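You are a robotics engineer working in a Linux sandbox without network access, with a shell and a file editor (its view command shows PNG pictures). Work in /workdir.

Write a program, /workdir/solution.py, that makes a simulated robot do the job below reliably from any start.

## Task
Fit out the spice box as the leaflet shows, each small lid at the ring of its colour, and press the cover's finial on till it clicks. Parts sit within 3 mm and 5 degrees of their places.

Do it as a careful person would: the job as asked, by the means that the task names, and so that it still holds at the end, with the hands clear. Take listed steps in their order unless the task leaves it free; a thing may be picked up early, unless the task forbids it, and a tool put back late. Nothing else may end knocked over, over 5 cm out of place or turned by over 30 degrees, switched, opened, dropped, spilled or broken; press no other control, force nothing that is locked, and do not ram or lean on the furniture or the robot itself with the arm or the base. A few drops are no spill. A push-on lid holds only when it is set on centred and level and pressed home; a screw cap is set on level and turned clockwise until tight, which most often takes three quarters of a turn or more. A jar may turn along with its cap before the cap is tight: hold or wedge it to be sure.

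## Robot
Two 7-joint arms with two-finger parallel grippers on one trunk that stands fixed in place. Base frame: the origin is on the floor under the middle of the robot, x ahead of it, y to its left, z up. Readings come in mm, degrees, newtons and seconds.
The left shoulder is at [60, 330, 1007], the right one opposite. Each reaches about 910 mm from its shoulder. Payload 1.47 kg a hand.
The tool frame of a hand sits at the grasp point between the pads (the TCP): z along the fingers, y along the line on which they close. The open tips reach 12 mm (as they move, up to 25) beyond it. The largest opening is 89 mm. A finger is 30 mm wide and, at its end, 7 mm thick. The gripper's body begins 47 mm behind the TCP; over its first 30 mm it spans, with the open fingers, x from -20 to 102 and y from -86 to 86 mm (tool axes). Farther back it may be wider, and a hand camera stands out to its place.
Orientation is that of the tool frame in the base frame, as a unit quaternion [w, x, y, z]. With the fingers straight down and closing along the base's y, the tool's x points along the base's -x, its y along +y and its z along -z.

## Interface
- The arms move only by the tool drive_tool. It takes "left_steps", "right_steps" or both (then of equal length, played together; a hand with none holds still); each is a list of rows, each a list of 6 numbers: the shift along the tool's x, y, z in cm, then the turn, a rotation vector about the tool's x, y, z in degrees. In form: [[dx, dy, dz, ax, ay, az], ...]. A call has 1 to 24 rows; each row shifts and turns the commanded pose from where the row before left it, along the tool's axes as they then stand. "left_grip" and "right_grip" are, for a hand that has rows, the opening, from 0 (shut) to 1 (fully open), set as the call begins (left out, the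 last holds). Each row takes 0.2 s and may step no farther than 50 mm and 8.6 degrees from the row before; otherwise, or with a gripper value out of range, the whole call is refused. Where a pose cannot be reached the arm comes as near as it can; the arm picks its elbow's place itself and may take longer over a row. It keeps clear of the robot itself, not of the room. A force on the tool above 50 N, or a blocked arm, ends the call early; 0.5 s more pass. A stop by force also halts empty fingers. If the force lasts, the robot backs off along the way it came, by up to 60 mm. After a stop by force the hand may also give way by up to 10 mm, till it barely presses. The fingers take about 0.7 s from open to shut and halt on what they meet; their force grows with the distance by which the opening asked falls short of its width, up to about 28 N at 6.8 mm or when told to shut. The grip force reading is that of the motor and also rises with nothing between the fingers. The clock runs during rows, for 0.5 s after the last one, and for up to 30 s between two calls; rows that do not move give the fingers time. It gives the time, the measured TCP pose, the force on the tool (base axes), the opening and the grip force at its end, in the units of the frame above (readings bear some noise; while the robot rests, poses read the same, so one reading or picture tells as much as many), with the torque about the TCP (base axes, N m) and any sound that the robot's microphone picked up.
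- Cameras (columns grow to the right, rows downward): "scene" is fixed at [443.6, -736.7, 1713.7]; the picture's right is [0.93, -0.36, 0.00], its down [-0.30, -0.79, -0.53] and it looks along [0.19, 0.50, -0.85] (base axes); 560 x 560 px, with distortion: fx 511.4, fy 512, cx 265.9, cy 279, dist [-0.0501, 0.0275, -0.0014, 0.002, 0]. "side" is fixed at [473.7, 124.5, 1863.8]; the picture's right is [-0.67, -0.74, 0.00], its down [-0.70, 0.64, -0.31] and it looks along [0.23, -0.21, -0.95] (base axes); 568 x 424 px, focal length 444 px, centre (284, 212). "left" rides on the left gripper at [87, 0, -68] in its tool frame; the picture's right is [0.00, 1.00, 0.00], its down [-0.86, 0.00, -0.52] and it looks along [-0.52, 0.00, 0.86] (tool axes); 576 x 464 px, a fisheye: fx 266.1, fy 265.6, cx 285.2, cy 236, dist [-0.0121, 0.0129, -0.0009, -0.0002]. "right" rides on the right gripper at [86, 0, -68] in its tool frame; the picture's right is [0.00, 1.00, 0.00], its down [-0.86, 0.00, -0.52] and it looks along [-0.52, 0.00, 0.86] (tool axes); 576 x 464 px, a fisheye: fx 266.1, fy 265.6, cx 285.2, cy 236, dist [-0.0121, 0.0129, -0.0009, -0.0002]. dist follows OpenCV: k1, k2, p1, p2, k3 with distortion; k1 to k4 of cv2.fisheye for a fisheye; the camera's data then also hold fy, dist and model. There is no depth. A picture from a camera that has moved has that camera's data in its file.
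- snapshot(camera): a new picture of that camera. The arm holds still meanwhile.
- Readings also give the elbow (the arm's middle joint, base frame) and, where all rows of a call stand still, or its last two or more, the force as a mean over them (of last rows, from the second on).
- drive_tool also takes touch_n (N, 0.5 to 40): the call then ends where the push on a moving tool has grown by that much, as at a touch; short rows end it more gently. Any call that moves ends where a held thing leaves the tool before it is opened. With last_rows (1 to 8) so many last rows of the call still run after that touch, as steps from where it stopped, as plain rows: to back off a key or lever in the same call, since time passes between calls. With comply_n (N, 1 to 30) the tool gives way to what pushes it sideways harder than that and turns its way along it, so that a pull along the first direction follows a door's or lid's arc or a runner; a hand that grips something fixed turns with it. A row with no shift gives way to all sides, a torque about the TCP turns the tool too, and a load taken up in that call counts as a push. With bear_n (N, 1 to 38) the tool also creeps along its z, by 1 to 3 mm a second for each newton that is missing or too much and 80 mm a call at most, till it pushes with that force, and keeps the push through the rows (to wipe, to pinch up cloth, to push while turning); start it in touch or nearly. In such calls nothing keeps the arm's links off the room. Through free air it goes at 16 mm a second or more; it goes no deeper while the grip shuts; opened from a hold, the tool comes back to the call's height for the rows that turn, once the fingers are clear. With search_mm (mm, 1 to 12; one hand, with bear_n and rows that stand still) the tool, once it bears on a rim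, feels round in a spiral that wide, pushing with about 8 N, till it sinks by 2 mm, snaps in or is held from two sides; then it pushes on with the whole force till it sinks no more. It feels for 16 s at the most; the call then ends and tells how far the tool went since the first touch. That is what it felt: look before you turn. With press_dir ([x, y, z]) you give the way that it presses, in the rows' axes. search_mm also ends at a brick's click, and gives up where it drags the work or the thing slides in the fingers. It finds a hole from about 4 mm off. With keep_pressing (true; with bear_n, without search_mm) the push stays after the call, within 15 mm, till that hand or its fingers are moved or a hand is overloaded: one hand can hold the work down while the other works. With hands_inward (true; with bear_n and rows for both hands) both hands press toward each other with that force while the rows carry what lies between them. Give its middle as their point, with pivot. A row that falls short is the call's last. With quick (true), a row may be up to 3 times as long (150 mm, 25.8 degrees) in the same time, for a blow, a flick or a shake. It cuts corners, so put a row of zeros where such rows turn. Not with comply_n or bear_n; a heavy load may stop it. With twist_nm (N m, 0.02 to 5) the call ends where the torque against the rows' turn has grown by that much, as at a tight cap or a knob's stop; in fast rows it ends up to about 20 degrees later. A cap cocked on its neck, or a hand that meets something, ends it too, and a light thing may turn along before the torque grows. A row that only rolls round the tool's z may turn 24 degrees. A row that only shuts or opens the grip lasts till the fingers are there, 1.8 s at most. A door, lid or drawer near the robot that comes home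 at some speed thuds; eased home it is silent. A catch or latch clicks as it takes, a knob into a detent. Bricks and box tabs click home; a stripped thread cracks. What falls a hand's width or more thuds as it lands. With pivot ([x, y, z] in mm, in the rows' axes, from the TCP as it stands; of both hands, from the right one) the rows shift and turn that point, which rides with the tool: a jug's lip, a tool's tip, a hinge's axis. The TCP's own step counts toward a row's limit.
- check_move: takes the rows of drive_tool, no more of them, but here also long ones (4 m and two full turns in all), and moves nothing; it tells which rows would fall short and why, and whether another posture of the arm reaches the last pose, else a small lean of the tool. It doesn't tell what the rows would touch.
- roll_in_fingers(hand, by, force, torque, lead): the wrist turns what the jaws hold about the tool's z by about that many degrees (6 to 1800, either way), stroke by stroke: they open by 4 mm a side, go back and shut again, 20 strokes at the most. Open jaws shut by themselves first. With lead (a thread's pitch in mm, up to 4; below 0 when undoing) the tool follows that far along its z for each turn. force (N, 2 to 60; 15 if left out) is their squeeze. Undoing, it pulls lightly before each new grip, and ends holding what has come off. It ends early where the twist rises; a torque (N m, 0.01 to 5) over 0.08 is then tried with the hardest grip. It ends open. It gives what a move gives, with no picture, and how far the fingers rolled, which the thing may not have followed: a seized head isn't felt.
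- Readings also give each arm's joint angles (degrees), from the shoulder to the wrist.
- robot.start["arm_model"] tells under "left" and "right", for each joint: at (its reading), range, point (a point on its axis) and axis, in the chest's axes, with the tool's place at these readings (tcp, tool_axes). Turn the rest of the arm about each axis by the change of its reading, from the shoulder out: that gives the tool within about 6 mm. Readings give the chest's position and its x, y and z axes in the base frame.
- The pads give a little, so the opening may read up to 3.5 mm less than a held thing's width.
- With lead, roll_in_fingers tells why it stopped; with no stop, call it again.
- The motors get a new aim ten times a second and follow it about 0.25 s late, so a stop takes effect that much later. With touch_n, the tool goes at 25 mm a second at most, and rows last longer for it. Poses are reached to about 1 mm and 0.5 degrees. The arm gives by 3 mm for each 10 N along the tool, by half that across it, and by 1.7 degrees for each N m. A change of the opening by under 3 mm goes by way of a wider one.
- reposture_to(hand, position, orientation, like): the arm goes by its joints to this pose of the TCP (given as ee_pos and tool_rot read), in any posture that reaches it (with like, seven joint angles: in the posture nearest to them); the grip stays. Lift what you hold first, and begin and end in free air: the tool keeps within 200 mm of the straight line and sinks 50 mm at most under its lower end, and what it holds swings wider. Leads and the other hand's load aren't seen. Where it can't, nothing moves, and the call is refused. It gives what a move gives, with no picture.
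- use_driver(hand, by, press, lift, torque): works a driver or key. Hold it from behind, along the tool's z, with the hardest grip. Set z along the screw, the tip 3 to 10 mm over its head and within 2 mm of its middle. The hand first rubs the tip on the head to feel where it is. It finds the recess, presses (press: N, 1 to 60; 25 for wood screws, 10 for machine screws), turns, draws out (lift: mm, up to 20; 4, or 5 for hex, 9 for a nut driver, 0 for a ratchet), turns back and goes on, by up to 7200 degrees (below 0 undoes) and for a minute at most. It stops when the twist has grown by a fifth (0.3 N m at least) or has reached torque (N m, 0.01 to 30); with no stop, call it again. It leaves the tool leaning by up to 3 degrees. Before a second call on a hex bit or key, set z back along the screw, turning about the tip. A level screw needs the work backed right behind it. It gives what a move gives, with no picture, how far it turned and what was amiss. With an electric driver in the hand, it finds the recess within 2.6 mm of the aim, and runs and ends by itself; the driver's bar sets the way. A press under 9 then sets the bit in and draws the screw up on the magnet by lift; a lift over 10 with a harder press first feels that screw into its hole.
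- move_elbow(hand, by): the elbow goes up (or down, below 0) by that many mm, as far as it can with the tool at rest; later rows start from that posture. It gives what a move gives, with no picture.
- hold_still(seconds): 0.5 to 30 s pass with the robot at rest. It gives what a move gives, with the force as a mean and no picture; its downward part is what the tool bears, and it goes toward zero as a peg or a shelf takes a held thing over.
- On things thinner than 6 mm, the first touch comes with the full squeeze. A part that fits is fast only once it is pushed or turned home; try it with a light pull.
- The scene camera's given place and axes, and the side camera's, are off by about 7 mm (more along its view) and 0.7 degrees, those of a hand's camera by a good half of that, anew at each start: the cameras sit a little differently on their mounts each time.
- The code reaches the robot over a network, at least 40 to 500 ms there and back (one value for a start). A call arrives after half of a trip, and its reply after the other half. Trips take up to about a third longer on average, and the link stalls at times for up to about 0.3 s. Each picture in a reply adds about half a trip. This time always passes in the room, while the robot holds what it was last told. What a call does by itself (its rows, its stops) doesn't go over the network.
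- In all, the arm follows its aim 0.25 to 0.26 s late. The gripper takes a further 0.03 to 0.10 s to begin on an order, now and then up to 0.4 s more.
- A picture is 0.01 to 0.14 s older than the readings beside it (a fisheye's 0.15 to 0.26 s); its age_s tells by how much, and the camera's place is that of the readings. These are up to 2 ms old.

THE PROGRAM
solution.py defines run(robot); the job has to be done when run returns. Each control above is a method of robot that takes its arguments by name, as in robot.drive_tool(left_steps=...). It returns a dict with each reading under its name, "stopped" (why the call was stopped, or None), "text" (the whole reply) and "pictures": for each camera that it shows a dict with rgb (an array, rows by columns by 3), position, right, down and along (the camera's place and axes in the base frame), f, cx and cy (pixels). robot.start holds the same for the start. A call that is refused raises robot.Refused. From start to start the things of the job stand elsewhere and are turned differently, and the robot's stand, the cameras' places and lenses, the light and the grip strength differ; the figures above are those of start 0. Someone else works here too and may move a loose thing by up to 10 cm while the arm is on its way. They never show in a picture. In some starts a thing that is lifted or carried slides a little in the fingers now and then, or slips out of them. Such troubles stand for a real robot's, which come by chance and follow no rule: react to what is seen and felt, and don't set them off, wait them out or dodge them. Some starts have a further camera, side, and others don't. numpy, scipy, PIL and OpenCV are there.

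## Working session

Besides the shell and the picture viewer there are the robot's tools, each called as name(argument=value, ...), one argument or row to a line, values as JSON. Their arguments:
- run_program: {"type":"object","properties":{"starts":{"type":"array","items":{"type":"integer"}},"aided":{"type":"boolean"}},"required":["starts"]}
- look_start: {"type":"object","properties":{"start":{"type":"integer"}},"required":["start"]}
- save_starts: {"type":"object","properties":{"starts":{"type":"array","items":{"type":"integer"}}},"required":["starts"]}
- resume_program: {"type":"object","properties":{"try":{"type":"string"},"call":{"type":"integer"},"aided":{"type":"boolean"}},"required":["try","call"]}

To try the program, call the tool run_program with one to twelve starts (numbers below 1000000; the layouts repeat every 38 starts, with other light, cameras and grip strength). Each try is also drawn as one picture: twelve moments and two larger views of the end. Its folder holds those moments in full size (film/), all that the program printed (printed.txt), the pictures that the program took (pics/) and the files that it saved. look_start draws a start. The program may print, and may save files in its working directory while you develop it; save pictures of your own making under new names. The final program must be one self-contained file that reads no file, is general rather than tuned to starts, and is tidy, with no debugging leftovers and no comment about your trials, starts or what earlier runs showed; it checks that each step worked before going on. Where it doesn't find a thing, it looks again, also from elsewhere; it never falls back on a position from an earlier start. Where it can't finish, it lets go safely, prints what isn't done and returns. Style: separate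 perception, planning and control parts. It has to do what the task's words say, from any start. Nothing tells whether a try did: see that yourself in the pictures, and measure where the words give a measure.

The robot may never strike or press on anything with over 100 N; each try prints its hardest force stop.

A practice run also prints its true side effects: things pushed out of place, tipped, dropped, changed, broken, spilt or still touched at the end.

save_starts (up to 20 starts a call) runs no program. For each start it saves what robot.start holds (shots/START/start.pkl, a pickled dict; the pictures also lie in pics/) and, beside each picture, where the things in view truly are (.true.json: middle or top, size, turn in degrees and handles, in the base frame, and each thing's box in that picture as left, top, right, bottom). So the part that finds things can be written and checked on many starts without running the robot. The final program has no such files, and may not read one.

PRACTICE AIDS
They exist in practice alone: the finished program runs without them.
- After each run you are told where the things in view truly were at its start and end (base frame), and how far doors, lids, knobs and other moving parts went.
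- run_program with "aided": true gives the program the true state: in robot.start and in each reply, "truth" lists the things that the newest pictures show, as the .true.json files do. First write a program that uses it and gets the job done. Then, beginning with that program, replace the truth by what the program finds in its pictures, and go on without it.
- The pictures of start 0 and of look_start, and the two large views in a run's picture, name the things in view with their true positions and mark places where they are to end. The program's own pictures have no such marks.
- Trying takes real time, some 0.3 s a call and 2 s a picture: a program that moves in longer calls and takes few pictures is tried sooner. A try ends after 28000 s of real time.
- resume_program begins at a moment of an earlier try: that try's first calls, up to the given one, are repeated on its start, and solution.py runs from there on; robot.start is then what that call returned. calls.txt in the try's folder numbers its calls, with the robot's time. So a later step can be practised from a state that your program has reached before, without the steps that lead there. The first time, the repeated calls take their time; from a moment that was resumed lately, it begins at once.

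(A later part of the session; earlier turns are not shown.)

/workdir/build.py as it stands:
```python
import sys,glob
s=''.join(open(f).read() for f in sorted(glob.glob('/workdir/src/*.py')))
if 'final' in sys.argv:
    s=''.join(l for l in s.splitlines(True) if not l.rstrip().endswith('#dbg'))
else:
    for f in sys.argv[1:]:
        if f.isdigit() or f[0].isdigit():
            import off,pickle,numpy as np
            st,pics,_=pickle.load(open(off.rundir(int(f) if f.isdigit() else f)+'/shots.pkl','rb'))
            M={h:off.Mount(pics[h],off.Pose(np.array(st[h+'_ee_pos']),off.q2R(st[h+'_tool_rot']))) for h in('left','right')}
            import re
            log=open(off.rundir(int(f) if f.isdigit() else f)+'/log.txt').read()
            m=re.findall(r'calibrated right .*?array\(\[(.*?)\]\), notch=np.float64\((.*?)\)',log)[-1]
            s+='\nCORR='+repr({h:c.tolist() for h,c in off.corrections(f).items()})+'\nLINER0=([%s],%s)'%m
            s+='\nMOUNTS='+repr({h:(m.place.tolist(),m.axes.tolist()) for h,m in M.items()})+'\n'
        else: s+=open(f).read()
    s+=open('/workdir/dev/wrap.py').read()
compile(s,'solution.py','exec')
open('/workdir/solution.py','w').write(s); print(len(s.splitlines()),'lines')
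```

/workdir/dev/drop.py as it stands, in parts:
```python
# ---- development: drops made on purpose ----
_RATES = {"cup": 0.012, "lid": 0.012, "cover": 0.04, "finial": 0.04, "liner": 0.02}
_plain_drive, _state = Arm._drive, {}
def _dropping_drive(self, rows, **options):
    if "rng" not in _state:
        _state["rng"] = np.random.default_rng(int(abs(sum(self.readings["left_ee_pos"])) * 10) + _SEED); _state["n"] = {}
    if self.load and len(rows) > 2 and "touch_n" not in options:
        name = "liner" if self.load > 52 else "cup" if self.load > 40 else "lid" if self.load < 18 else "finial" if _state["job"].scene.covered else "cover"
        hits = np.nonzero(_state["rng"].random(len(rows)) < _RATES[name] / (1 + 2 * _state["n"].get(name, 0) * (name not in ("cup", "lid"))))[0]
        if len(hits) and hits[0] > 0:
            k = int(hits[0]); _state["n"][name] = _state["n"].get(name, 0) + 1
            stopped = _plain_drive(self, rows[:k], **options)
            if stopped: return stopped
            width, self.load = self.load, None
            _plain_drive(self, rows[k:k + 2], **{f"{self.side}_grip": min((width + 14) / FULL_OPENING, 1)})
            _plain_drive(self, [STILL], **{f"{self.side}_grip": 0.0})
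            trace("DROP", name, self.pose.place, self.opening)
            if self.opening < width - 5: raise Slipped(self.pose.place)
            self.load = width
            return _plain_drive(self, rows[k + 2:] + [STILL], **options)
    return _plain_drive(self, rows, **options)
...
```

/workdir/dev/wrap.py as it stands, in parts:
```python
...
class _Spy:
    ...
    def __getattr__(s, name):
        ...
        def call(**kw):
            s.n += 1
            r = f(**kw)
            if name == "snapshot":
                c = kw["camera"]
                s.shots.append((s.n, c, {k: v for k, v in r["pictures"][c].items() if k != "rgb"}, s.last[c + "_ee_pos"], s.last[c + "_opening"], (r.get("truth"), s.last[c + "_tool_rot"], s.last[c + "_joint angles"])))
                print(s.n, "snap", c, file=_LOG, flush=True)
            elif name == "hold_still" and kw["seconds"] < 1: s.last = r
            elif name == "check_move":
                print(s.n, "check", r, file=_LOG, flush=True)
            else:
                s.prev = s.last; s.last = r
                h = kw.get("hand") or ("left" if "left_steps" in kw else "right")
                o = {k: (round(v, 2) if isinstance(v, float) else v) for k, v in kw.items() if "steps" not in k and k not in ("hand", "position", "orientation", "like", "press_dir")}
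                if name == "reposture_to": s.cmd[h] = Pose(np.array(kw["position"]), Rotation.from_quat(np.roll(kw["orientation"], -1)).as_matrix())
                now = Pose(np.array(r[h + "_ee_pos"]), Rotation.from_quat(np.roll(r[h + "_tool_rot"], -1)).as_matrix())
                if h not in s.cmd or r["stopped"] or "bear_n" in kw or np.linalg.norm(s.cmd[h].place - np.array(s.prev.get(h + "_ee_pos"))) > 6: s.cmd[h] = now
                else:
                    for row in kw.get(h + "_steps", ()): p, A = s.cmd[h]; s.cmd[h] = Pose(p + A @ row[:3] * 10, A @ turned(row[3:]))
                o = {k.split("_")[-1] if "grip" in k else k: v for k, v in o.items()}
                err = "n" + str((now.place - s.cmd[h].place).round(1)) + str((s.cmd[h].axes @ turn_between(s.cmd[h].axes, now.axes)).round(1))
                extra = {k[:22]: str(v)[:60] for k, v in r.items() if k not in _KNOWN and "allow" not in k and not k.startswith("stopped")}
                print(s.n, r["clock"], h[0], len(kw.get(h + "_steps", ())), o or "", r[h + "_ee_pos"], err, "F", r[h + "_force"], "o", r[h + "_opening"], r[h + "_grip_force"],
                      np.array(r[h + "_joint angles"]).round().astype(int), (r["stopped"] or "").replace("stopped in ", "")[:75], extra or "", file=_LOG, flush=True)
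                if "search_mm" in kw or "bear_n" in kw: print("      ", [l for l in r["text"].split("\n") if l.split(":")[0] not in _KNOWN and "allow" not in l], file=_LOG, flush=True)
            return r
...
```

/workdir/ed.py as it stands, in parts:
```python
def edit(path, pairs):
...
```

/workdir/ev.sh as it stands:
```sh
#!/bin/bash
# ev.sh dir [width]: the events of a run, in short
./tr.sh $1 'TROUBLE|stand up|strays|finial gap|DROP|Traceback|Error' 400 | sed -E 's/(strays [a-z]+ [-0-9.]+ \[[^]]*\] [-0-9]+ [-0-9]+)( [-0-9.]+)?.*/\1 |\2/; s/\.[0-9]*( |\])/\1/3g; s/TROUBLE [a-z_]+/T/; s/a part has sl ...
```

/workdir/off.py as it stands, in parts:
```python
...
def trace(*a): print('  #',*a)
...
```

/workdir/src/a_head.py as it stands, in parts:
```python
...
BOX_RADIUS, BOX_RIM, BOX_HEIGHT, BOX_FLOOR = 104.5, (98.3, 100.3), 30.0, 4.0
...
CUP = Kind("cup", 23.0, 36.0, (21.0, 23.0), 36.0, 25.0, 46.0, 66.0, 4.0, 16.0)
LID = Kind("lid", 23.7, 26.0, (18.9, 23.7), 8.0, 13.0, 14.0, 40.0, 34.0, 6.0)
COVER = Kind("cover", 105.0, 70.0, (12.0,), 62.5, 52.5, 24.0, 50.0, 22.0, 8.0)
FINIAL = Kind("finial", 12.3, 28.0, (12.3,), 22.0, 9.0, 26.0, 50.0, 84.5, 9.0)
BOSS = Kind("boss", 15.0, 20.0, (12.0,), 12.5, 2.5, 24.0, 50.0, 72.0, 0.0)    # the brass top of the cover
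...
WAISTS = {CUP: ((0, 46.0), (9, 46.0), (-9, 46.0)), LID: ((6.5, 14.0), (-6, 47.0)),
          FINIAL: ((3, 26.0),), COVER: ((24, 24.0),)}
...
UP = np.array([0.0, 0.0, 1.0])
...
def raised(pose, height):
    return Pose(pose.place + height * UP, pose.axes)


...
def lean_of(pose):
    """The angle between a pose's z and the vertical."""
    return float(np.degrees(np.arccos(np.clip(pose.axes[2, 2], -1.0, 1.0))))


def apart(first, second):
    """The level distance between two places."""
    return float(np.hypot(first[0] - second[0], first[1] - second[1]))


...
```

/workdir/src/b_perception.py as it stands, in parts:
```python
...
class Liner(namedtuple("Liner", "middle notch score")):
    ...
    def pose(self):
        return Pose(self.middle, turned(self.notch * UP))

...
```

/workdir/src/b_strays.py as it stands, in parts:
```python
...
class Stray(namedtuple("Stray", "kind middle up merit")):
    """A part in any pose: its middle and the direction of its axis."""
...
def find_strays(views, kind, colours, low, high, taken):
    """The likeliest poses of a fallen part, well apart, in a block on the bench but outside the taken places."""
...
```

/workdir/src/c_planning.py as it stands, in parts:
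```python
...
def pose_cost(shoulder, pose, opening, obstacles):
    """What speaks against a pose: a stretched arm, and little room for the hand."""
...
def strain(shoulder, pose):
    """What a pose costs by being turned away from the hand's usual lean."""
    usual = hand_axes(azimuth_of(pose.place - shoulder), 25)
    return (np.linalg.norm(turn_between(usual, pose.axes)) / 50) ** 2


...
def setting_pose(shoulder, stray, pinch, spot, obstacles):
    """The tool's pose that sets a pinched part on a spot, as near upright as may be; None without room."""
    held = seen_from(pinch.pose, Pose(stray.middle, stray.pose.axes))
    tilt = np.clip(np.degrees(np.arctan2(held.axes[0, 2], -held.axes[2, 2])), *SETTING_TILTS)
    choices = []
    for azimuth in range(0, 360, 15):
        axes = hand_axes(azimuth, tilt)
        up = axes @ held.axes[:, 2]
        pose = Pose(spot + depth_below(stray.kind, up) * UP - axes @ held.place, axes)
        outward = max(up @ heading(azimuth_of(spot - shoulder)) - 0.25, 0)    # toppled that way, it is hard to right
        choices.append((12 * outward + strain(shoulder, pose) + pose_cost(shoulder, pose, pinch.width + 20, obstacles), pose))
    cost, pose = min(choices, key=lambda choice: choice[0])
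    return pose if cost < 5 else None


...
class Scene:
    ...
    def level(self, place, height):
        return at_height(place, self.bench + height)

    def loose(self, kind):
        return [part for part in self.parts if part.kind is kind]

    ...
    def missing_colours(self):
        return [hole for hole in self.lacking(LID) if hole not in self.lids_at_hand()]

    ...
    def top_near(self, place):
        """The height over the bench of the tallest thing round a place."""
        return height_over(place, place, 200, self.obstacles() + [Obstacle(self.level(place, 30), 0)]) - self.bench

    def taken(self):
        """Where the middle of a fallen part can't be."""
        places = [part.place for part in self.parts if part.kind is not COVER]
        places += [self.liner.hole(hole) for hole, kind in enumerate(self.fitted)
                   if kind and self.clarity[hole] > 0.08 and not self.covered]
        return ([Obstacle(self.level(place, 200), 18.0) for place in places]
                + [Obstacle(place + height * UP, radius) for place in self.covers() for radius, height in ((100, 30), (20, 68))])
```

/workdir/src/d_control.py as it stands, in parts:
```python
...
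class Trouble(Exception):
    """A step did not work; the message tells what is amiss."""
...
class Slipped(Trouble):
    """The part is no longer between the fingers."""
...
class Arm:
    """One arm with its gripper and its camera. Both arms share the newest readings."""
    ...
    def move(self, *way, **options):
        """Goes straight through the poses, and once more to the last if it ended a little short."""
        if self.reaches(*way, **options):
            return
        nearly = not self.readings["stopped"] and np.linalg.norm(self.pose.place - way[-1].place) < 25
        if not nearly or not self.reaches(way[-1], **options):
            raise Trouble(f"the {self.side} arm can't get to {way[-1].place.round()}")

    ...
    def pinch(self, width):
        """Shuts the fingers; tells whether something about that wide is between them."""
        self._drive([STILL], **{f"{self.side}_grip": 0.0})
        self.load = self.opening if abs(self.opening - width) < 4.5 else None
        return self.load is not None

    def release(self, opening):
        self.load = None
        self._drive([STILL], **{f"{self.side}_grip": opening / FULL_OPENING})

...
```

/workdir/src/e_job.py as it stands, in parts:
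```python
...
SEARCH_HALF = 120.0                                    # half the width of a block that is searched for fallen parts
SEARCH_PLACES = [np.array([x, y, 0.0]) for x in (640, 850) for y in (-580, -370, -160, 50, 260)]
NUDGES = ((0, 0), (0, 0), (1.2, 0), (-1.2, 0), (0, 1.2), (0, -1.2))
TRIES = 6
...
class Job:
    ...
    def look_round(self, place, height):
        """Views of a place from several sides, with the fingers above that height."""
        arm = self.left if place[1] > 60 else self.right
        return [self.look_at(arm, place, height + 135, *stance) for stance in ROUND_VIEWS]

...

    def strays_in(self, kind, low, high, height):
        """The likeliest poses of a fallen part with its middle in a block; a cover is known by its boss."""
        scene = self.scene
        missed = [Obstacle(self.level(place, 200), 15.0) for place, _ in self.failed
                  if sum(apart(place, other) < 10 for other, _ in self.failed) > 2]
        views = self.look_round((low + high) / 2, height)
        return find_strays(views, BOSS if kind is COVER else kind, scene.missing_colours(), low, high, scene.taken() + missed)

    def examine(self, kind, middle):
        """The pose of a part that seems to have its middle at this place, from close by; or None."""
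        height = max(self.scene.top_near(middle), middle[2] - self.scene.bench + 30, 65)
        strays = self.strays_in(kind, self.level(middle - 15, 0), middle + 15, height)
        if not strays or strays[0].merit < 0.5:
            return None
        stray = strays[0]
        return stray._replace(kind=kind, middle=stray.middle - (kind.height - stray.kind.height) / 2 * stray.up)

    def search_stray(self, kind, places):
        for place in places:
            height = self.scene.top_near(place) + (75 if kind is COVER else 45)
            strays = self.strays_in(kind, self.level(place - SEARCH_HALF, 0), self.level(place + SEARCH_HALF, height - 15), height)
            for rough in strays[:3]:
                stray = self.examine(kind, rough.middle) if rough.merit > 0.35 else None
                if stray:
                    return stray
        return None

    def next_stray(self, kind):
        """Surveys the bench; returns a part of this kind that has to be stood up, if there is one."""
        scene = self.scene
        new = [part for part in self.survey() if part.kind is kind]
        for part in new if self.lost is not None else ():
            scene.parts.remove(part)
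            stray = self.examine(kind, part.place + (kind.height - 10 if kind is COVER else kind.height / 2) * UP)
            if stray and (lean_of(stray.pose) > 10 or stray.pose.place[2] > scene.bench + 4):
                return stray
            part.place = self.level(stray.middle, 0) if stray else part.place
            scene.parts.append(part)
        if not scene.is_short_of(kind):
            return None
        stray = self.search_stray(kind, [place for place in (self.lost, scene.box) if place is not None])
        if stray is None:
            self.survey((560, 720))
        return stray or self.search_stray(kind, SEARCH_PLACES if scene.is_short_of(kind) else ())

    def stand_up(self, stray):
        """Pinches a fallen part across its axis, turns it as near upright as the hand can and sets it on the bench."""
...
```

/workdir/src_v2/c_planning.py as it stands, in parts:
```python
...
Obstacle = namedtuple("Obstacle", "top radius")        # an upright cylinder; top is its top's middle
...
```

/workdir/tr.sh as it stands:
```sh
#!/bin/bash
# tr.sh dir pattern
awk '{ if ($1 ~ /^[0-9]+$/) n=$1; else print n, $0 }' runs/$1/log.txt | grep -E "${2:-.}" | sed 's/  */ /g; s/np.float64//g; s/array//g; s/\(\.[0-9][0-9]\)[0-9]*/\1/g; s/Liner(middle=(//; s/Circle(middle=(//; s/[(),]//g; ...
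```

```bash
cd /workdir && cat > dev/flip.py <<'E'


# ---- development: parts turned over on purpose; a finial left loose on the pin; a deaf robot ----
_stock, _press, _call, _st = Job.take_stock, Arm.press, Arm._call, {}
def _flipping(self, kind):
    _stock(self, kind)
    scene = self.scene
    mode = _st.setdefault("mode", int(abs(self.right.mount.correction[0]) * 1000) % 2)
    if kind in (CUP, LID) and kind not in _st:
        _st[kind] = True
        part = min(scene.loose(kind), key=lambda p: apart(p.place, (620, 0 if kind is CUP else -330)))
        scene.parts.remove(part)
        trace("DROP flip", kind.name, part.place, mode)
        stray = Stray(kind, part.place + kind.height / 2 * UP, UP, 1.0)
        for _ in range(3):
            fake = stray._replace(up=-stray.up)
            if kind is LID:
                WAISTS[LID], keep = ((6, 47.0),), WAISTS[LID]
            try: self.stand_up(fake)
            finally:
                if kind is LID: WAISTS[LID] = keep
            stray = self.search_stray(kind, [self.lost])
            if stray is None or lean_of(stray.pose) > 150: break
        trace("DROP flipped", stray and (stray.middle, lean_of(stray.pose)))
        if mode or kind is LID: raise Trouble("flipped")
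        self.lost = self.stocked = None
        _stock(self, kind)
def _lazy_press(self):
    if "loose" not in _st:
        _st["loose"] = True
        self.release(FINIAL.opening); self.move(raised(self.pose, 45))
        trace("DROP finial left loose", self.clicked)
        raise Slipped(self.pose.place)
    _press(self)
def _deaf(self, control, **arguments):
    _call(self, control, **arguments)
    if self.clicked and _st.get("mode"):
        trace("DROP click not heard"); self.clicked = False
Job.take_stock, Arm.press, Arm._call = _flipping, _lazy_press, _deaf
E
python3 build.py dev/flip.py
```

```text
1957 lines
```

run_program(
  starts=[32,33,34,35],
  aided=true,
)

```text
start 32: the program ran to its end; ended at 6896 s after 2752 calls; force stops 0; side effects: none; picture: runs/033_start32/film.png
truly, at the start (base frame, mm): spice box middle [814.0, -145.0, 755.0], turned -85.0 degrees; wooden liner middle [837.0, 112.0, 748.0], turned -66.0 degrees; spice cup middle [634.0, 306.0, 758.0], turned -74.0 degrees; white cup lid middle [662.0, -363.0, 753.0], turned -93.0 degrees; spice cup middle [595.0, 179.0, 758.0], turned -103.0 degrees; red cup lid middle [573.0, -461.0, 753.0], turned -82.0 degrees; spice cup middle [583.0, 75.0, 758.0], turned -81.0 degrees; orange cup lid middle [657.0, -526.0, 753.0], turned -79.0 degrees; spice cup middle [574.0, -33.0, 758.0], turned -95.0 degrees; yellow cup lid middle [580.0, -201.0, 753.0], turned -97.0 degrees; spice cup middle [704.0, 290.0, 758.0], turned -94.0 degrees; green cup lid middle [655.0, -453.0, 753.0], turned -92.0 degrees; spice cup middle [664.0, 146.0, 758.0], turned -92.0 degrees; blue cup lid middle [591.0, -605.0, 753.0], turned -78.0 degrees; spice cup middle [653.0,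 76.0, 758.0], turned -99.0 degrees; purple cup lid middle [559.0, -292.0, 753.0], turned -89.0 degrees
truly, at the end (base frame, mm): spice box middle [815.0, -145.0, 755.0], turned -85.0 degrees; wooden liner middle [815.0, -145.0, 752.0], turned -85.0 degrees; spice cup middle [777.0, -201.0, 762.0], turned -112.0 degrees; white cup lid middle [662.0, -363.0, 753.0], turned -93.0 degrees; spice cup middle [816.0, -144.0, 762.0], turned -133.0 degrees; red cup lid middle [573.0, -461.0, 753.0], turned -82.0 degrees; spice cup middle [824.0, -76.0, 762.0], turned -111.0 degrees; orange cup lid middle [657.0, -526.0, 753.0], turned -79.0 degrees; spice cup middle [616.0, -75.0, 763.0], turned 11.0 degrees; yellow cup lid middle [580.0, -201.0, 753.0], turned -97.0 degrees; spice cup middle [768.0, -95.0, 762.0], turned -124.0 degrees; green cup lid middle [655.0, -453.0, 753.0], turned -92.0 degrees; spice cup middle [837.0, -209.0, 762.0], turned -120.0 degrees; blue cup lid middle [591.0, -605.0, 753.0], turned -78.0 degrees; spice cup middle [878.0, -168.0, 762.0], turned -121.0 degrees; purple cup lid middle [559.0, -292.0, 753.0], turned -89.0 degrees
Not done: cups, lids, cover, finial; no loose cup is to be seen.
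real 8027 cpu 2057 clock 6895.3 calls 2752

start 33: the program ran to its end; ended at 1472 s after 800 calls; force stops 0; side effects: none; picture: runs/033_start33/film.png
truly, at the start (base frame, mm): spice box middle [770.0, -150.0, 755.0], turned -90.0 degrees; wooden liner middle [805.0, 124.0, 748.0], turned -65.0 degrees; spice cup middle [584.0, 248.0, 758.0], turned -86.0 degrees; white cup lid middle [687.0, -367.0, 753.0], turned -98.0 degrees; spice cup middle [571.0, 165.0, 758.0], turned -106.0 degrees; red cup lid middle [575.0, -469.0, 753.0], turned -70.0 degrees; spice cup middle [567.0, 75.0, 758.0], turned -95.0 degrees; orange cup lid middle [707.0, -598.0, 753.0], turned -79.0 degrees; spice cup middle [579.0, -23.0, 758.0], turned -69.0 degrees; yellow cup lid middle [605.0, -227.0, 753.0], turned -59.0 degrees; spice cup middle [726.0, 289.0, 758.0], turned -106.0 degrees; green cup lid middle [694.0, -510.0, 753.0], turned -70.0 degrees; spice cup middle [654.0, 191.0, 758.0], turned -83.0 degrees; blue cup lid middle [599.0, -588.0, 753.0], turned -101.0 degrees; spice cup middle [657.0, 70.0, 758.0], turned -81.0 degrees; purple cup lid middle [601.0, -385.0, 753.0], turned -75.0 degrees
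truly, at the end (base frame, mm): spice box middle [770.0, -150.0, 755.0], turned -90.0 degrees; wooden liner middle [771.0, -150.0, 752.0], turned -90.0 degrees; spice cup middle [728.0, -203.0, 762.0], turned -124.0 degrees; white cup lid middle [771.0, -149.0, 787.0], turned -80.0 degrees; spice cup middle [729.0, -97.0, 762.0], turned -129.0 degrees; red cup lid middle [833.0, -120.0, 787.0], turned -41.0 degrees; spice cup middle [787.0, -215.0, 762.0], turned -124.0 degrees; orange cup lid middle [786.0, -84.0, 787.0], turned -37.0 degrees; spice cup middle [832.0, -180.0, 762.0], turned -59.0 degrees; yellow cup lid middle [729.0, -96.0, 787.0], turned -51.0 degrees; spice cup middle [704.0, -150.0, 762.0], turned -146.0 degrees; green cup lid middle [705.0, -150.0, 787.0], turned -39.0 degrees; spice cup middle [771.0, -150.0, 762.0], turned -110.0 degrees; blue cup lid middle [729.0, -202.0, 787.0], turned -64.0 degrees; spice cup middle [786.0, -84.0, 762.0], turned -107.0 degrees; purple cup lid middle [788.0, -215.0, 787.0], turned -59.0 degrees
real 1852 cpu 206 clock 1472.3 calls 800

start 34: the program ran to its end; ended at 1514 s after 748 calls; force stops 0; side effects: none; picture: runs/033_start34/film.png
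truly, at the start (base frame, mm): spice box middle [745.0, -149.0, 755.0], turned -88.0 degrees; wooden liner middle [850.0, 126.0, 748.0], turned -88.0 degrees; spice cup middle [591.0, 277.0, 758.0], turned -108.0 degrees; white cup lid middle [656.0, -379.0, 753.0], turned -75.0 degrees; spice cup middle [568.0, 179.0, 758.0], turned -105.0 degrees; red cup lid middle [586.0, -471.0, 753.0], turned -104.0 degrees; spice cup middle [583.0, 92.0, 758.0], turned -101.0 degrees; orange cup lid middle [671.0, -590.0, 753.0], turned -99.0 degrees; spice cup middle [564.0, -122.0, 758.0], turned -86.0 degrees; yellow cup lid middle [569.0, -321.0, 753.0], turned -101.0 degrees; spice cup middle [699.0, 234.0, 758.0], turned -84.0 degrees; green cup lid middle [662.0, -458.0, 753.0], turned -90.0 degrees; spice cup middle [637.0, 161.0, 758.0], turned -83.0 degrees; blue cup lid middle [596.0, -564.0, 753.0], turned -93.0 degrees; spice cup middle [665.0, 65.0, 758.0], turned -105.0 degrees; purple cup lid middle [586.0, -390.0, 753.0], turned -90.0 degrees
truly, at the end (base frame, mm): spice box middle [745.0, -148.0, 755.0], turned -88.0 degrees; wooden liner middle [745.0, -147.0, 752.0], turned -88.0 degrees; spice cup middle [677.0, -150.0, 762.0], turned -152.0 degrees; white cup lid middle [746.0, -147.0, 787.0], turned -56.0 degrees; spice cup middle [700.0, -96.0, 762.0], turned -128.0 degrees; red cup lid middle [805.0, -115.0, 787.0], turned -73.0 degrees; spice cup middle [763.0, -213.0, 762.0], turned -132.0 degrees; orange cup lid middle [758.0, -80.0, 787.0], turned -56.0 degrees; spice cup middle [807.0, -174.0, 762.0], turned -64.0 degrees; yellow cup lid middle [700.0, -96.0, 787.0], turned -81.0 degrees; spice cup middle [705.0, -202.0, 762.0], turned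 -113.0 degrees; green cup lid middle [677.0, -151.0, 787.0], turned -62.0 degrees; spice cup middle [746.0, -147.0, 762.0], turned -109.0 degrees; blue cup lid middle [705.0, -202.0, 787.0], turned -58.0 degrees; spice cup middle [758.0, -80.0, 762.0], turned -130.0 degrees; purple cup lid middle [763.0, -213.0, 787.0], turned -73.0 degrees
real 1865 cpu 220 clock 1513.4 calls 748

start 35: the program ran to its end; ended at 2110 s after 1157 calls; force stops 0; side effects: none; picture: runs/033_start35/film.png
truly, at the start (base frame, mm): spice box middle [811.0, -146.0, 755.0], turned -94.0 degrees; wooden liner middle [859.0, 96.0, 748.0], turned -82.0 degrees; spice cup middle [708.0, 327.0, 758.0], turned -96.0 degrees; white cup lid middle [766.0, -324.0, 753.0], turned -84.0 degrees; spice cup middle [576.0, 186.0, 758.0], turned -51.0 degrees; red cup lid middle [597.0, -476.0, 753.0], turned -83.0 degrees; spice cup middle [597.0, 99.0, 758.0], turned -96.0 degrees; orange cup lid middle [650.0, -557.0, 753.0], turned -90.0 degrees; spice cup middle [593.0, -29.0, 758.0], turned -101.0 degrees; yellow cup lid middle [581.0, -232.0, 753.0], turned -85.0 degrees; spice cup middle [730.0, 251.0, 758.0], turned -87.0 degrees; green cup lid middle [679.0, -396.0, 753.0], turned -117.0 degrees; spice cup middle [708.0, 151.0, 758.0], turned -101.0 degrees; blue cup lid middle [577.0, -579.0, 753.0], turned -99.0 degrees; spice cup middle [679.0, 72.0, 758.0], turned -77.0 degrees; purple cup lid middle [585.0, -401.0, 753.0], turned -111.0 degrees
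truly, at the end (base frame, mm): spice box middle [815.0, -138.0, 755.0], turned -95.0 degrees; wooden liner middle [814.0, -139.0, 752.0], turned -94.0 degrees; spice cup middle [747.0, -135.0, 762.0], turned -132.0 degrees; white cup lid middle [816.0, -139.0, 787.0], turned -70.0 degrees; spice cup middle [777.0, -84.0, 762.0], turned -79.0 degrees; red cup lid middle [879.0, -115.0, 787.0], turned -53.0 degrees; spice cup middle [825.0, -207.0, 762.0], turned -127.0 degrees; orange cup lid middle [836.0, -74.0, 787.0], turned -52.0 degrees; spice cup middle [874.0, -173.0, 762.0], turned -161.0 degrees; yellow cup lid middle [778.0, -84.0, 787.0], turned -77.0 degrees; spice cup middle [769.0, -190.0, 762.0], turned -101.0 degrees; green cup lid middle [748.0, -135.0, 787.0], turned -95.0 degrees; spice cup middle [815.0, -139.0, 762.0], turned -126.0 degrees; blue cup lid middle [770.0, -190.0, 787.0], turned -62.0 degrees; spice cup middle [836.0, -74.0, 762.0], turned -103.0 degrees; purple cup lid middle [825.0, -207.0, 787.0], turned -94.0 degrees
real 2677 cpu 396 clock 2109.9 calls 1157
```

```bash
cd /workdir; for s in 33 34 35; do echo "== $s"; ./ev.sh 033_start$s 110 | grep -v 'strays.* 0\.[0-4][0-9]* \[' | head -40; done; echo == 32;  ./ev.sh 033_start32 110 | head -16; ./ev.sh 033_start32 110 | grep -E 'strays cup [.0-9]* \[6[012].\. -[678]' | head -20
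```

```text
== 33
122 DROP flip cup [650. -6. 740] 0
122 T there is no room to put the cup down 216.9
365 DROP flip lid [605. -311. 740] 0
365 stand up lid [605. -311. 753] 180 -180 1 right cost 31 w 47 z [-0 -0 -0] x [0 0 -0] spot [630 -56 740] z [
391 strays lid 0.78 [662. -77 753] 1 96 | 0.43
403 strays lid 0.77 [661. -77 753] 1 61 | 0.14
403 stand up lid [661.42 -76.96 753] 178 -119 0 right cost 38 w 47 z [0 -0 -0] x [-0 0 -0] spot [630 -46 740] 
414 T the right arm can't get to [620. -37. 790] 779.7
467 strays lid 0.54 [580. -108 762] 44 130 | 0.34
479 strays lid 0.58 [580. -108 762] 45 128 | 0.34
479 stand up lid [579.66 -107.62 762] 44 128 0 left cost 1 w 14 z [0 -0 -0] x [0 -0 0] spot [630 -47 740] z [0
542 strays lid 0.75 [630. -48 753] 3 43 | 0.25
793 DROP finial left loose True
793 T slip [767.3 -151.2 909] 1461.0
== 34
116 DROP flip cup [663. -3. 740] 0
116 T there is no room to put the cup down 224.8
331 DROP flip lid [637. -298. 740] 0
331 stand up lid [637. -298. 753] 180 -180 1 right cost 33 w 47 z [0 -0 -0] x [0 -0 0] spot [600 -58 740] z [-
357 strays lid 0.98 [613. -88 754] 3 89 | 0.66
369 strays lid 1.02 [613. -89 753] 1 -94 | 0.64
369 stand up lid [613.05 -88.53 753] 179 85 1 left cost 35 w 47 z [0 -0 -0] x [0 -0 0] spot [600 -58 740] z [0
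402 strays lid 1.01 [617. -30 753] 2 38 | 0.75
414 strays lid 1.0 [616. -30 754] 2 42 | 0.64
414 stand up lid [616.39 -30.45 753] 178 -137 1 right cost 33 w 47 z [0 0 -0] x [0 0 0] spot [615 -30 740] z [
439 strays lid 1.0 [611. -61 754] 1 57 | 0.57
451 strays lid 1.01 [611. -61 754] 2 29 | 0.58
451 DROP flipped [611.08 -60.94 753] 2.33
451 T flipped 969.0
501 strays lid 1.0 [611. -61 754] 0 21 | 0.53
741 DROP finial left loose True
741 T slip [742.3 -148.3 909] 1501.5
== 35
115 DROP flip cup [594. -30. 739] 1
115 stand up cup [594. -30. 757] 180 -180 1 left cost 24 w 46 z [0 0 -0] x [-0 -0 -0] spot [600 -15 739] z [0 
143 strays cup 0.58 [604. -26 762] 88 -153 | 0.41
155 strays cup 0.57 [603. -26 762] 87 -153 | 0.4
155 stand up cup [603.39 -25.94 762] 92 27 0 right cost 6 w 46 z [-0 -0 -0] x [0 0 -0] spot [630 -10 739] z [0
180 strays cup 0.67 [626. -11 756] 180 10 | 0.37
192 strays cup 0.67 [626. -11 757] 178 -77 | 0.3
192 DROP flipped [625.74 -11.12 756] 178.42
192 T flipped 392.0
242 strays cup 0.65 [626. -11 757] 179 -109 | 0.3
242 stand up cup [625.54 -10.82 757] 179 -109 0 left cost 26 w 46 z [0 0 -0] x [-0 -0 -0] spot [600 -10 739] z
309 strays cup 0.67 [607. -14 763] 89 30 | 0.4
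321 strays cup 0.67 [607. -14 763] 90 29 | 0.39
321 stand up cup [606.69 -13.84 762] 89 29 0 right cost 5 w 46 z [-0 -0 -0] x [0 0 -0] spot [630 -13 739] z [0
379 strays cup 0.88 [625. -11 758] 1 -128 | 0.45
496 T the cup is not where it was 947.2
544 strays cup 0.85 [674. 176 757] 1 58 | 0.41
669 DROP flip lid [618. -316. 739] 1
669 stand up lid [618. -316. 752] 180 -180 1 right cost 31 w 47 z [-0 -0 -0] x [0 0 -0] spot [675 -256 739] z 
694 strays lid 0.53 [748. -202 786] 38 56 | 0.5
718 strays lid 0.53 [677. -255 762] 91 -89 | 0.4
718 stand up lid [676.81 -255.3 762] 89 91 0 right cost 6 w 47 z [0 -0 -0] x [0 0 -0] spot [660 -270 739] z [0
743 strays lid 0.58 [747. -203 790] 30 90 | 0.58
755 strays lid 0.53 [751. -208 772] 62 24 | 0.43
755 stand up lid [751.39 -208.04 771] 117 -156 0 right cost 122 w 47 z [-0 -0 -1] x [0 0 -0] spot [675 -253 73
763 T the fingers missed the fallen lid 1464.8
810 strays lid 0.71 [671. -271 752] 132 -171 | 0.57
822 strays lid 0.66 [672. -270 752] 135 -174 | 0.45
822 stand up lid [671.79 -270.17 752] 135 -174 0 right cost 16 w 47 z [0 0 -0] x [0 0 0] spot [645 -300 739] z
880 strays lid 0.96 [647. -310 752] 1 -25 | 0.47
1117 DROP finial left loose False
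1117 T slip [812.2 -141. 913] 2048.8
1131 strays finial 0.66 [815. -139 839] 2 -123 | 0.56
1138 DROP click not heard
1140 finial gap from above [0.42 0.06 -1] False
1150 finial gap pull 4.58
== 32
117 DROP flip cup [575. -34. 739] 0
117 stand up cup [575. -34. 757] 180 -180 1 left cost 24 w 46 z [0 0 -0] x [-0 -0 -0] spot [600 -19 739] z [0 
145 strays cup 0.57 [593. -12 763] 89 -130 | 0.41
157 strays cup 0.56 [593. -12 763] 90 -131 | 0.35
157 stand up cup [592.66 -11.51 763] 90 49 0 right cost 6 w 46 z [-0 -0 -0] x [0 0 -0] spot [600 -11 739] z [0
185 strays cup 0.69 [591. -90 757] 179 9 | 0.4
197 strays cup 0.64 [591. -90 756] 179 10 | 0.42
197 DROP flipped [591.09 -89.86 756] 178.63
281 T the cup at the black ring is not seated 638.0
328 strays cup 0.74 [879. -170 762] 172 -43 | 0.48
340 strays cup 0.7 [877. -170 761] 175 -92 | 0.49
340 stand up cup [877.47 -169.9 761] 174 -91 0 right cost 208 w 46 z [0 0 -0] x [0 0 0] spot [615 -79 739] z [
399 strays cup 0.55 [615. -74 763] 91 -78 | 0.41
411 strays cup 0.47 [615. -74 763] 88 102 | 0.36
423 strays cup 0.42 [745. -148 767] 52 40 | 0.41
435 strays cup 0.39 [762. -98 767] 52 -21 | 0.37
399 strays cup 0.55 [615. -74 763] 91 -78 | 0.41
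411 strays cup 0.47 [615. -74 763] 88 102 | 0.36
594 strays cup 0.45 [616. -74 762] 86 102 | 0.41
606 strays cup 0.43 [616. -74 763] 88 103 | 0.33
642 strays cup 0.52 [615. -74 763] 89 101 | 0.34
654 strays cup 0.45 [616. -74 763] 88 102 | 0.32
1134 strays cup 0.5 [615. -73 763] 85 102 | 0.48
1146 strays cup 0.5 [616. -74 763] 88 102 | 0.34
1170 strays cup 0.55 [615. -74 763] 88 101 | 0.35
1182 strays cup 0.47 [616. -74 763] 88 102 | 0.33
1488 strays cup 0.45 [616. -74 762] 92 -78 | 0.43
1500 strays cup 0.48 [616. -74 763] 88 102 | 0.34
1524 strays cup 0.58 [615. -74 763] 89 101 | 0.34
1536 strays cup 0.48 [616. -74 763] 88 102 | 0.35
1854 strays cup 0.46 [616. -74 762] 88 103 | 0.35
1866 strays cup 0.54 [615. -74 763] 89 100 | 0.33
1878 strays cup 0.45 [615. -75 763] 89 102 | 0.36
2190 strays cup 0.49 [615. -74 763] 91 -78 | 0.48
2202 strays cup 0.41 [615. -74 763] 89 101 | 0.36
2226 strays cup 0.55 [615. -74 763] 88 101 | 0.35
```

```bash
cd /workdir && python3 - <<'E'
from ed import edit
edit('src/e_job.py',[
(('    def strays_in(self','    def next_stray('),'''    def strays_in(self, kind, low, high, height):
        """The likeliest poses of a fallen part with its middle in a block; a cover is known by its boss."""
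        scene = self.scene
        missed = [Obstacle(self.level(place, 200), 15.0) for place, _ in self.failed
                  if sum(apart(place, other) < 10 for other, _ in self.failed) > 2]
        views = self.look_round((low + high) / 2, height)
        strays = find_strays(views, BOSS if kind is COVER else kind, scene.missing_colours(), low, high, scene.taken() + missed)
        strays = (stray._replace(merit=stray.merit - CLUTTER * (apart(stray.middle, scene.box) < BOX_RADIUS)) for stray in strays)
        return sorted(strays, key=lambda stray: -stray.merit)

    def examine(self, kind, middle):
        """The pose of a part that seems to have its middle at this place, from close by; or None."""
        height = max(self.scene.top_near(middle), middle[2] - self.scene.bench + 30, 65)
        strays = self.strays_in(kind, self.level(middle - 15, 0), middle + 15, height)
        if not strays or strays[0].merit < LIKELY:
            return None
        stray = strays[0]
        return stray._replace(kind=kind, middle=stray.middle - (kind.height - stray.kind.height) / 2 * stray.up)

    def search_stray(self, kind, places):
        """The likeliest fallen part round these places, or None; one that is beyond doubt ends the search."""
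        found = []
        for place in places:
            height = self.scene.top_near(place) + (75 if kind is COVER else 45)
            strays = self.strays_in(kind, self.level(place - SEARCH_HALF, 0), self.level(place + SEARCH_HALF, height - 15), height)
            for rough in strays[:3]:
                stray = self.examine(kind, rough.middle) if rough.merit > POSSIBLE else None
                if stray and stray.merit > CERTAIN:
                    return stray
                found += [stray] if stray else []
        return max(found, key=lambda stray: stray.merit, default=None)

'''),
('''NUDGES = ''','''POSSIBLE, LIKELY, CERTAIN = 0.33, 0.41, 0.55           # merits of a fallen part's pose
CLUTTER = 0.08                                         # the merit that the box's own edges lend to any pose
NUDGES = '''),
])
edit('src/c_planning.py',[
('''        choices.append((12 * outward + strain(shoulder, pose) + pose_cost(shoulder, pose, pinch.width + 20, obstacles), pose))
    cost, pose = min(choices, key=lambda choice: choice[0])
    return pose if cost < 5 else None
''','''        cost = strain(shoulder, pose) + pose_cost(shoulder, pose, pinch.width + 20, obstacles)
        choices += [(cost + 12 * outward, pose)] * bool(cost < 5)
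    return min(choices, key=lambda choice: choice[0])[1] if choices else None
''')])
edit('dev/wrap.py',[('''            s.n += 1
''','''            s.n += 1
            if s.last["clock"] > 3000: raise RuntimeError("cut off")
''')])
edit('dev/drop.py',[('_RATES = {"cup": 0.012, "lid": 0.012, "cover": 0.04, "finial": 0.04, "liner": 0.02}','_RATES = {"cup": 0.006, "lid": 0.008, "cover": 0.02, "finial": 0.04, "liner": 0.02}'),
('''        if len(hits) and hits[0] > 0:''','''        if len(hits) and hits[0] > 0 and _state["n"].get(name, 0) < (2 if name == "lid" else 1):''')])
E
for r in runs/03[0-3]* ; do ./tr.sh ${r#runs/} 'strays' 100 | awk '{print $3,$4,$5,$6,$7,$8}' ; done | tr -d '[]' | awk '$2>0.36 && $2<0.56 && (($3-775)^2+($4+150)^2>150^2)' | sort | uniq | head -40 | tr '\n' '|'; python3 build.py dev/drop.py
```

```text
cup 0.37 717. -492. 791. 43|cup 0.37 916. -281. 823. 53|cup 0.37 917. -279. 822. 52|cup 0.37 917. -292. 822. 53|cup 0.38 568. -442. 837. 75|cup 0.38 918. -299. 821. 53|cup 0.39 536. 226. 768. 91|cup 0.4 540. -584. 795. 88|cup 0.41 615. -74. 763. 89|cup 0.42 540. -583. 795. 88|cup 0.43 540. -578. 796. 88|cup 0.43 540. -579. 797. 89|cup 0.43 616. -74. 763. 88|cup 0.44 540. -578. 795. 88|cup 0.44 616. -74. 762. 88|cup 0.45 615. -75. 763. 89|cup 0.45 616. -74. 762. 86|cup 0.45 616. -74. 762. 92|cup 0.45 616. -74. 763. 88|cup 0.46 616. -74. 762. 88|cup 0.46 616. -74. 763. 88|cup 0.46 618. 75. 758. 1|cup 0.47 615. -74. 763. 88|cup 0.47 616. -74. 763. 88|cup 0.48 616. -74. 763. 88|cup 0.49 615. -74. 763. 91|cup 0.5 615. -73. 763. 85|cup 0.5 616. -74. 763. 88|cup 0.52 615. -74. 763. 89|cup 0.52 676. 69. 764. 91|cup 0.54 615. -74. 763. 89|cup 0.55 615. -74. 763. 88|cup 0.55 615. -74. 763. 91|cup 0.55 615. -75. 763. 89|lid 0.54 580. -108. 762. 44|1955 lines
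```

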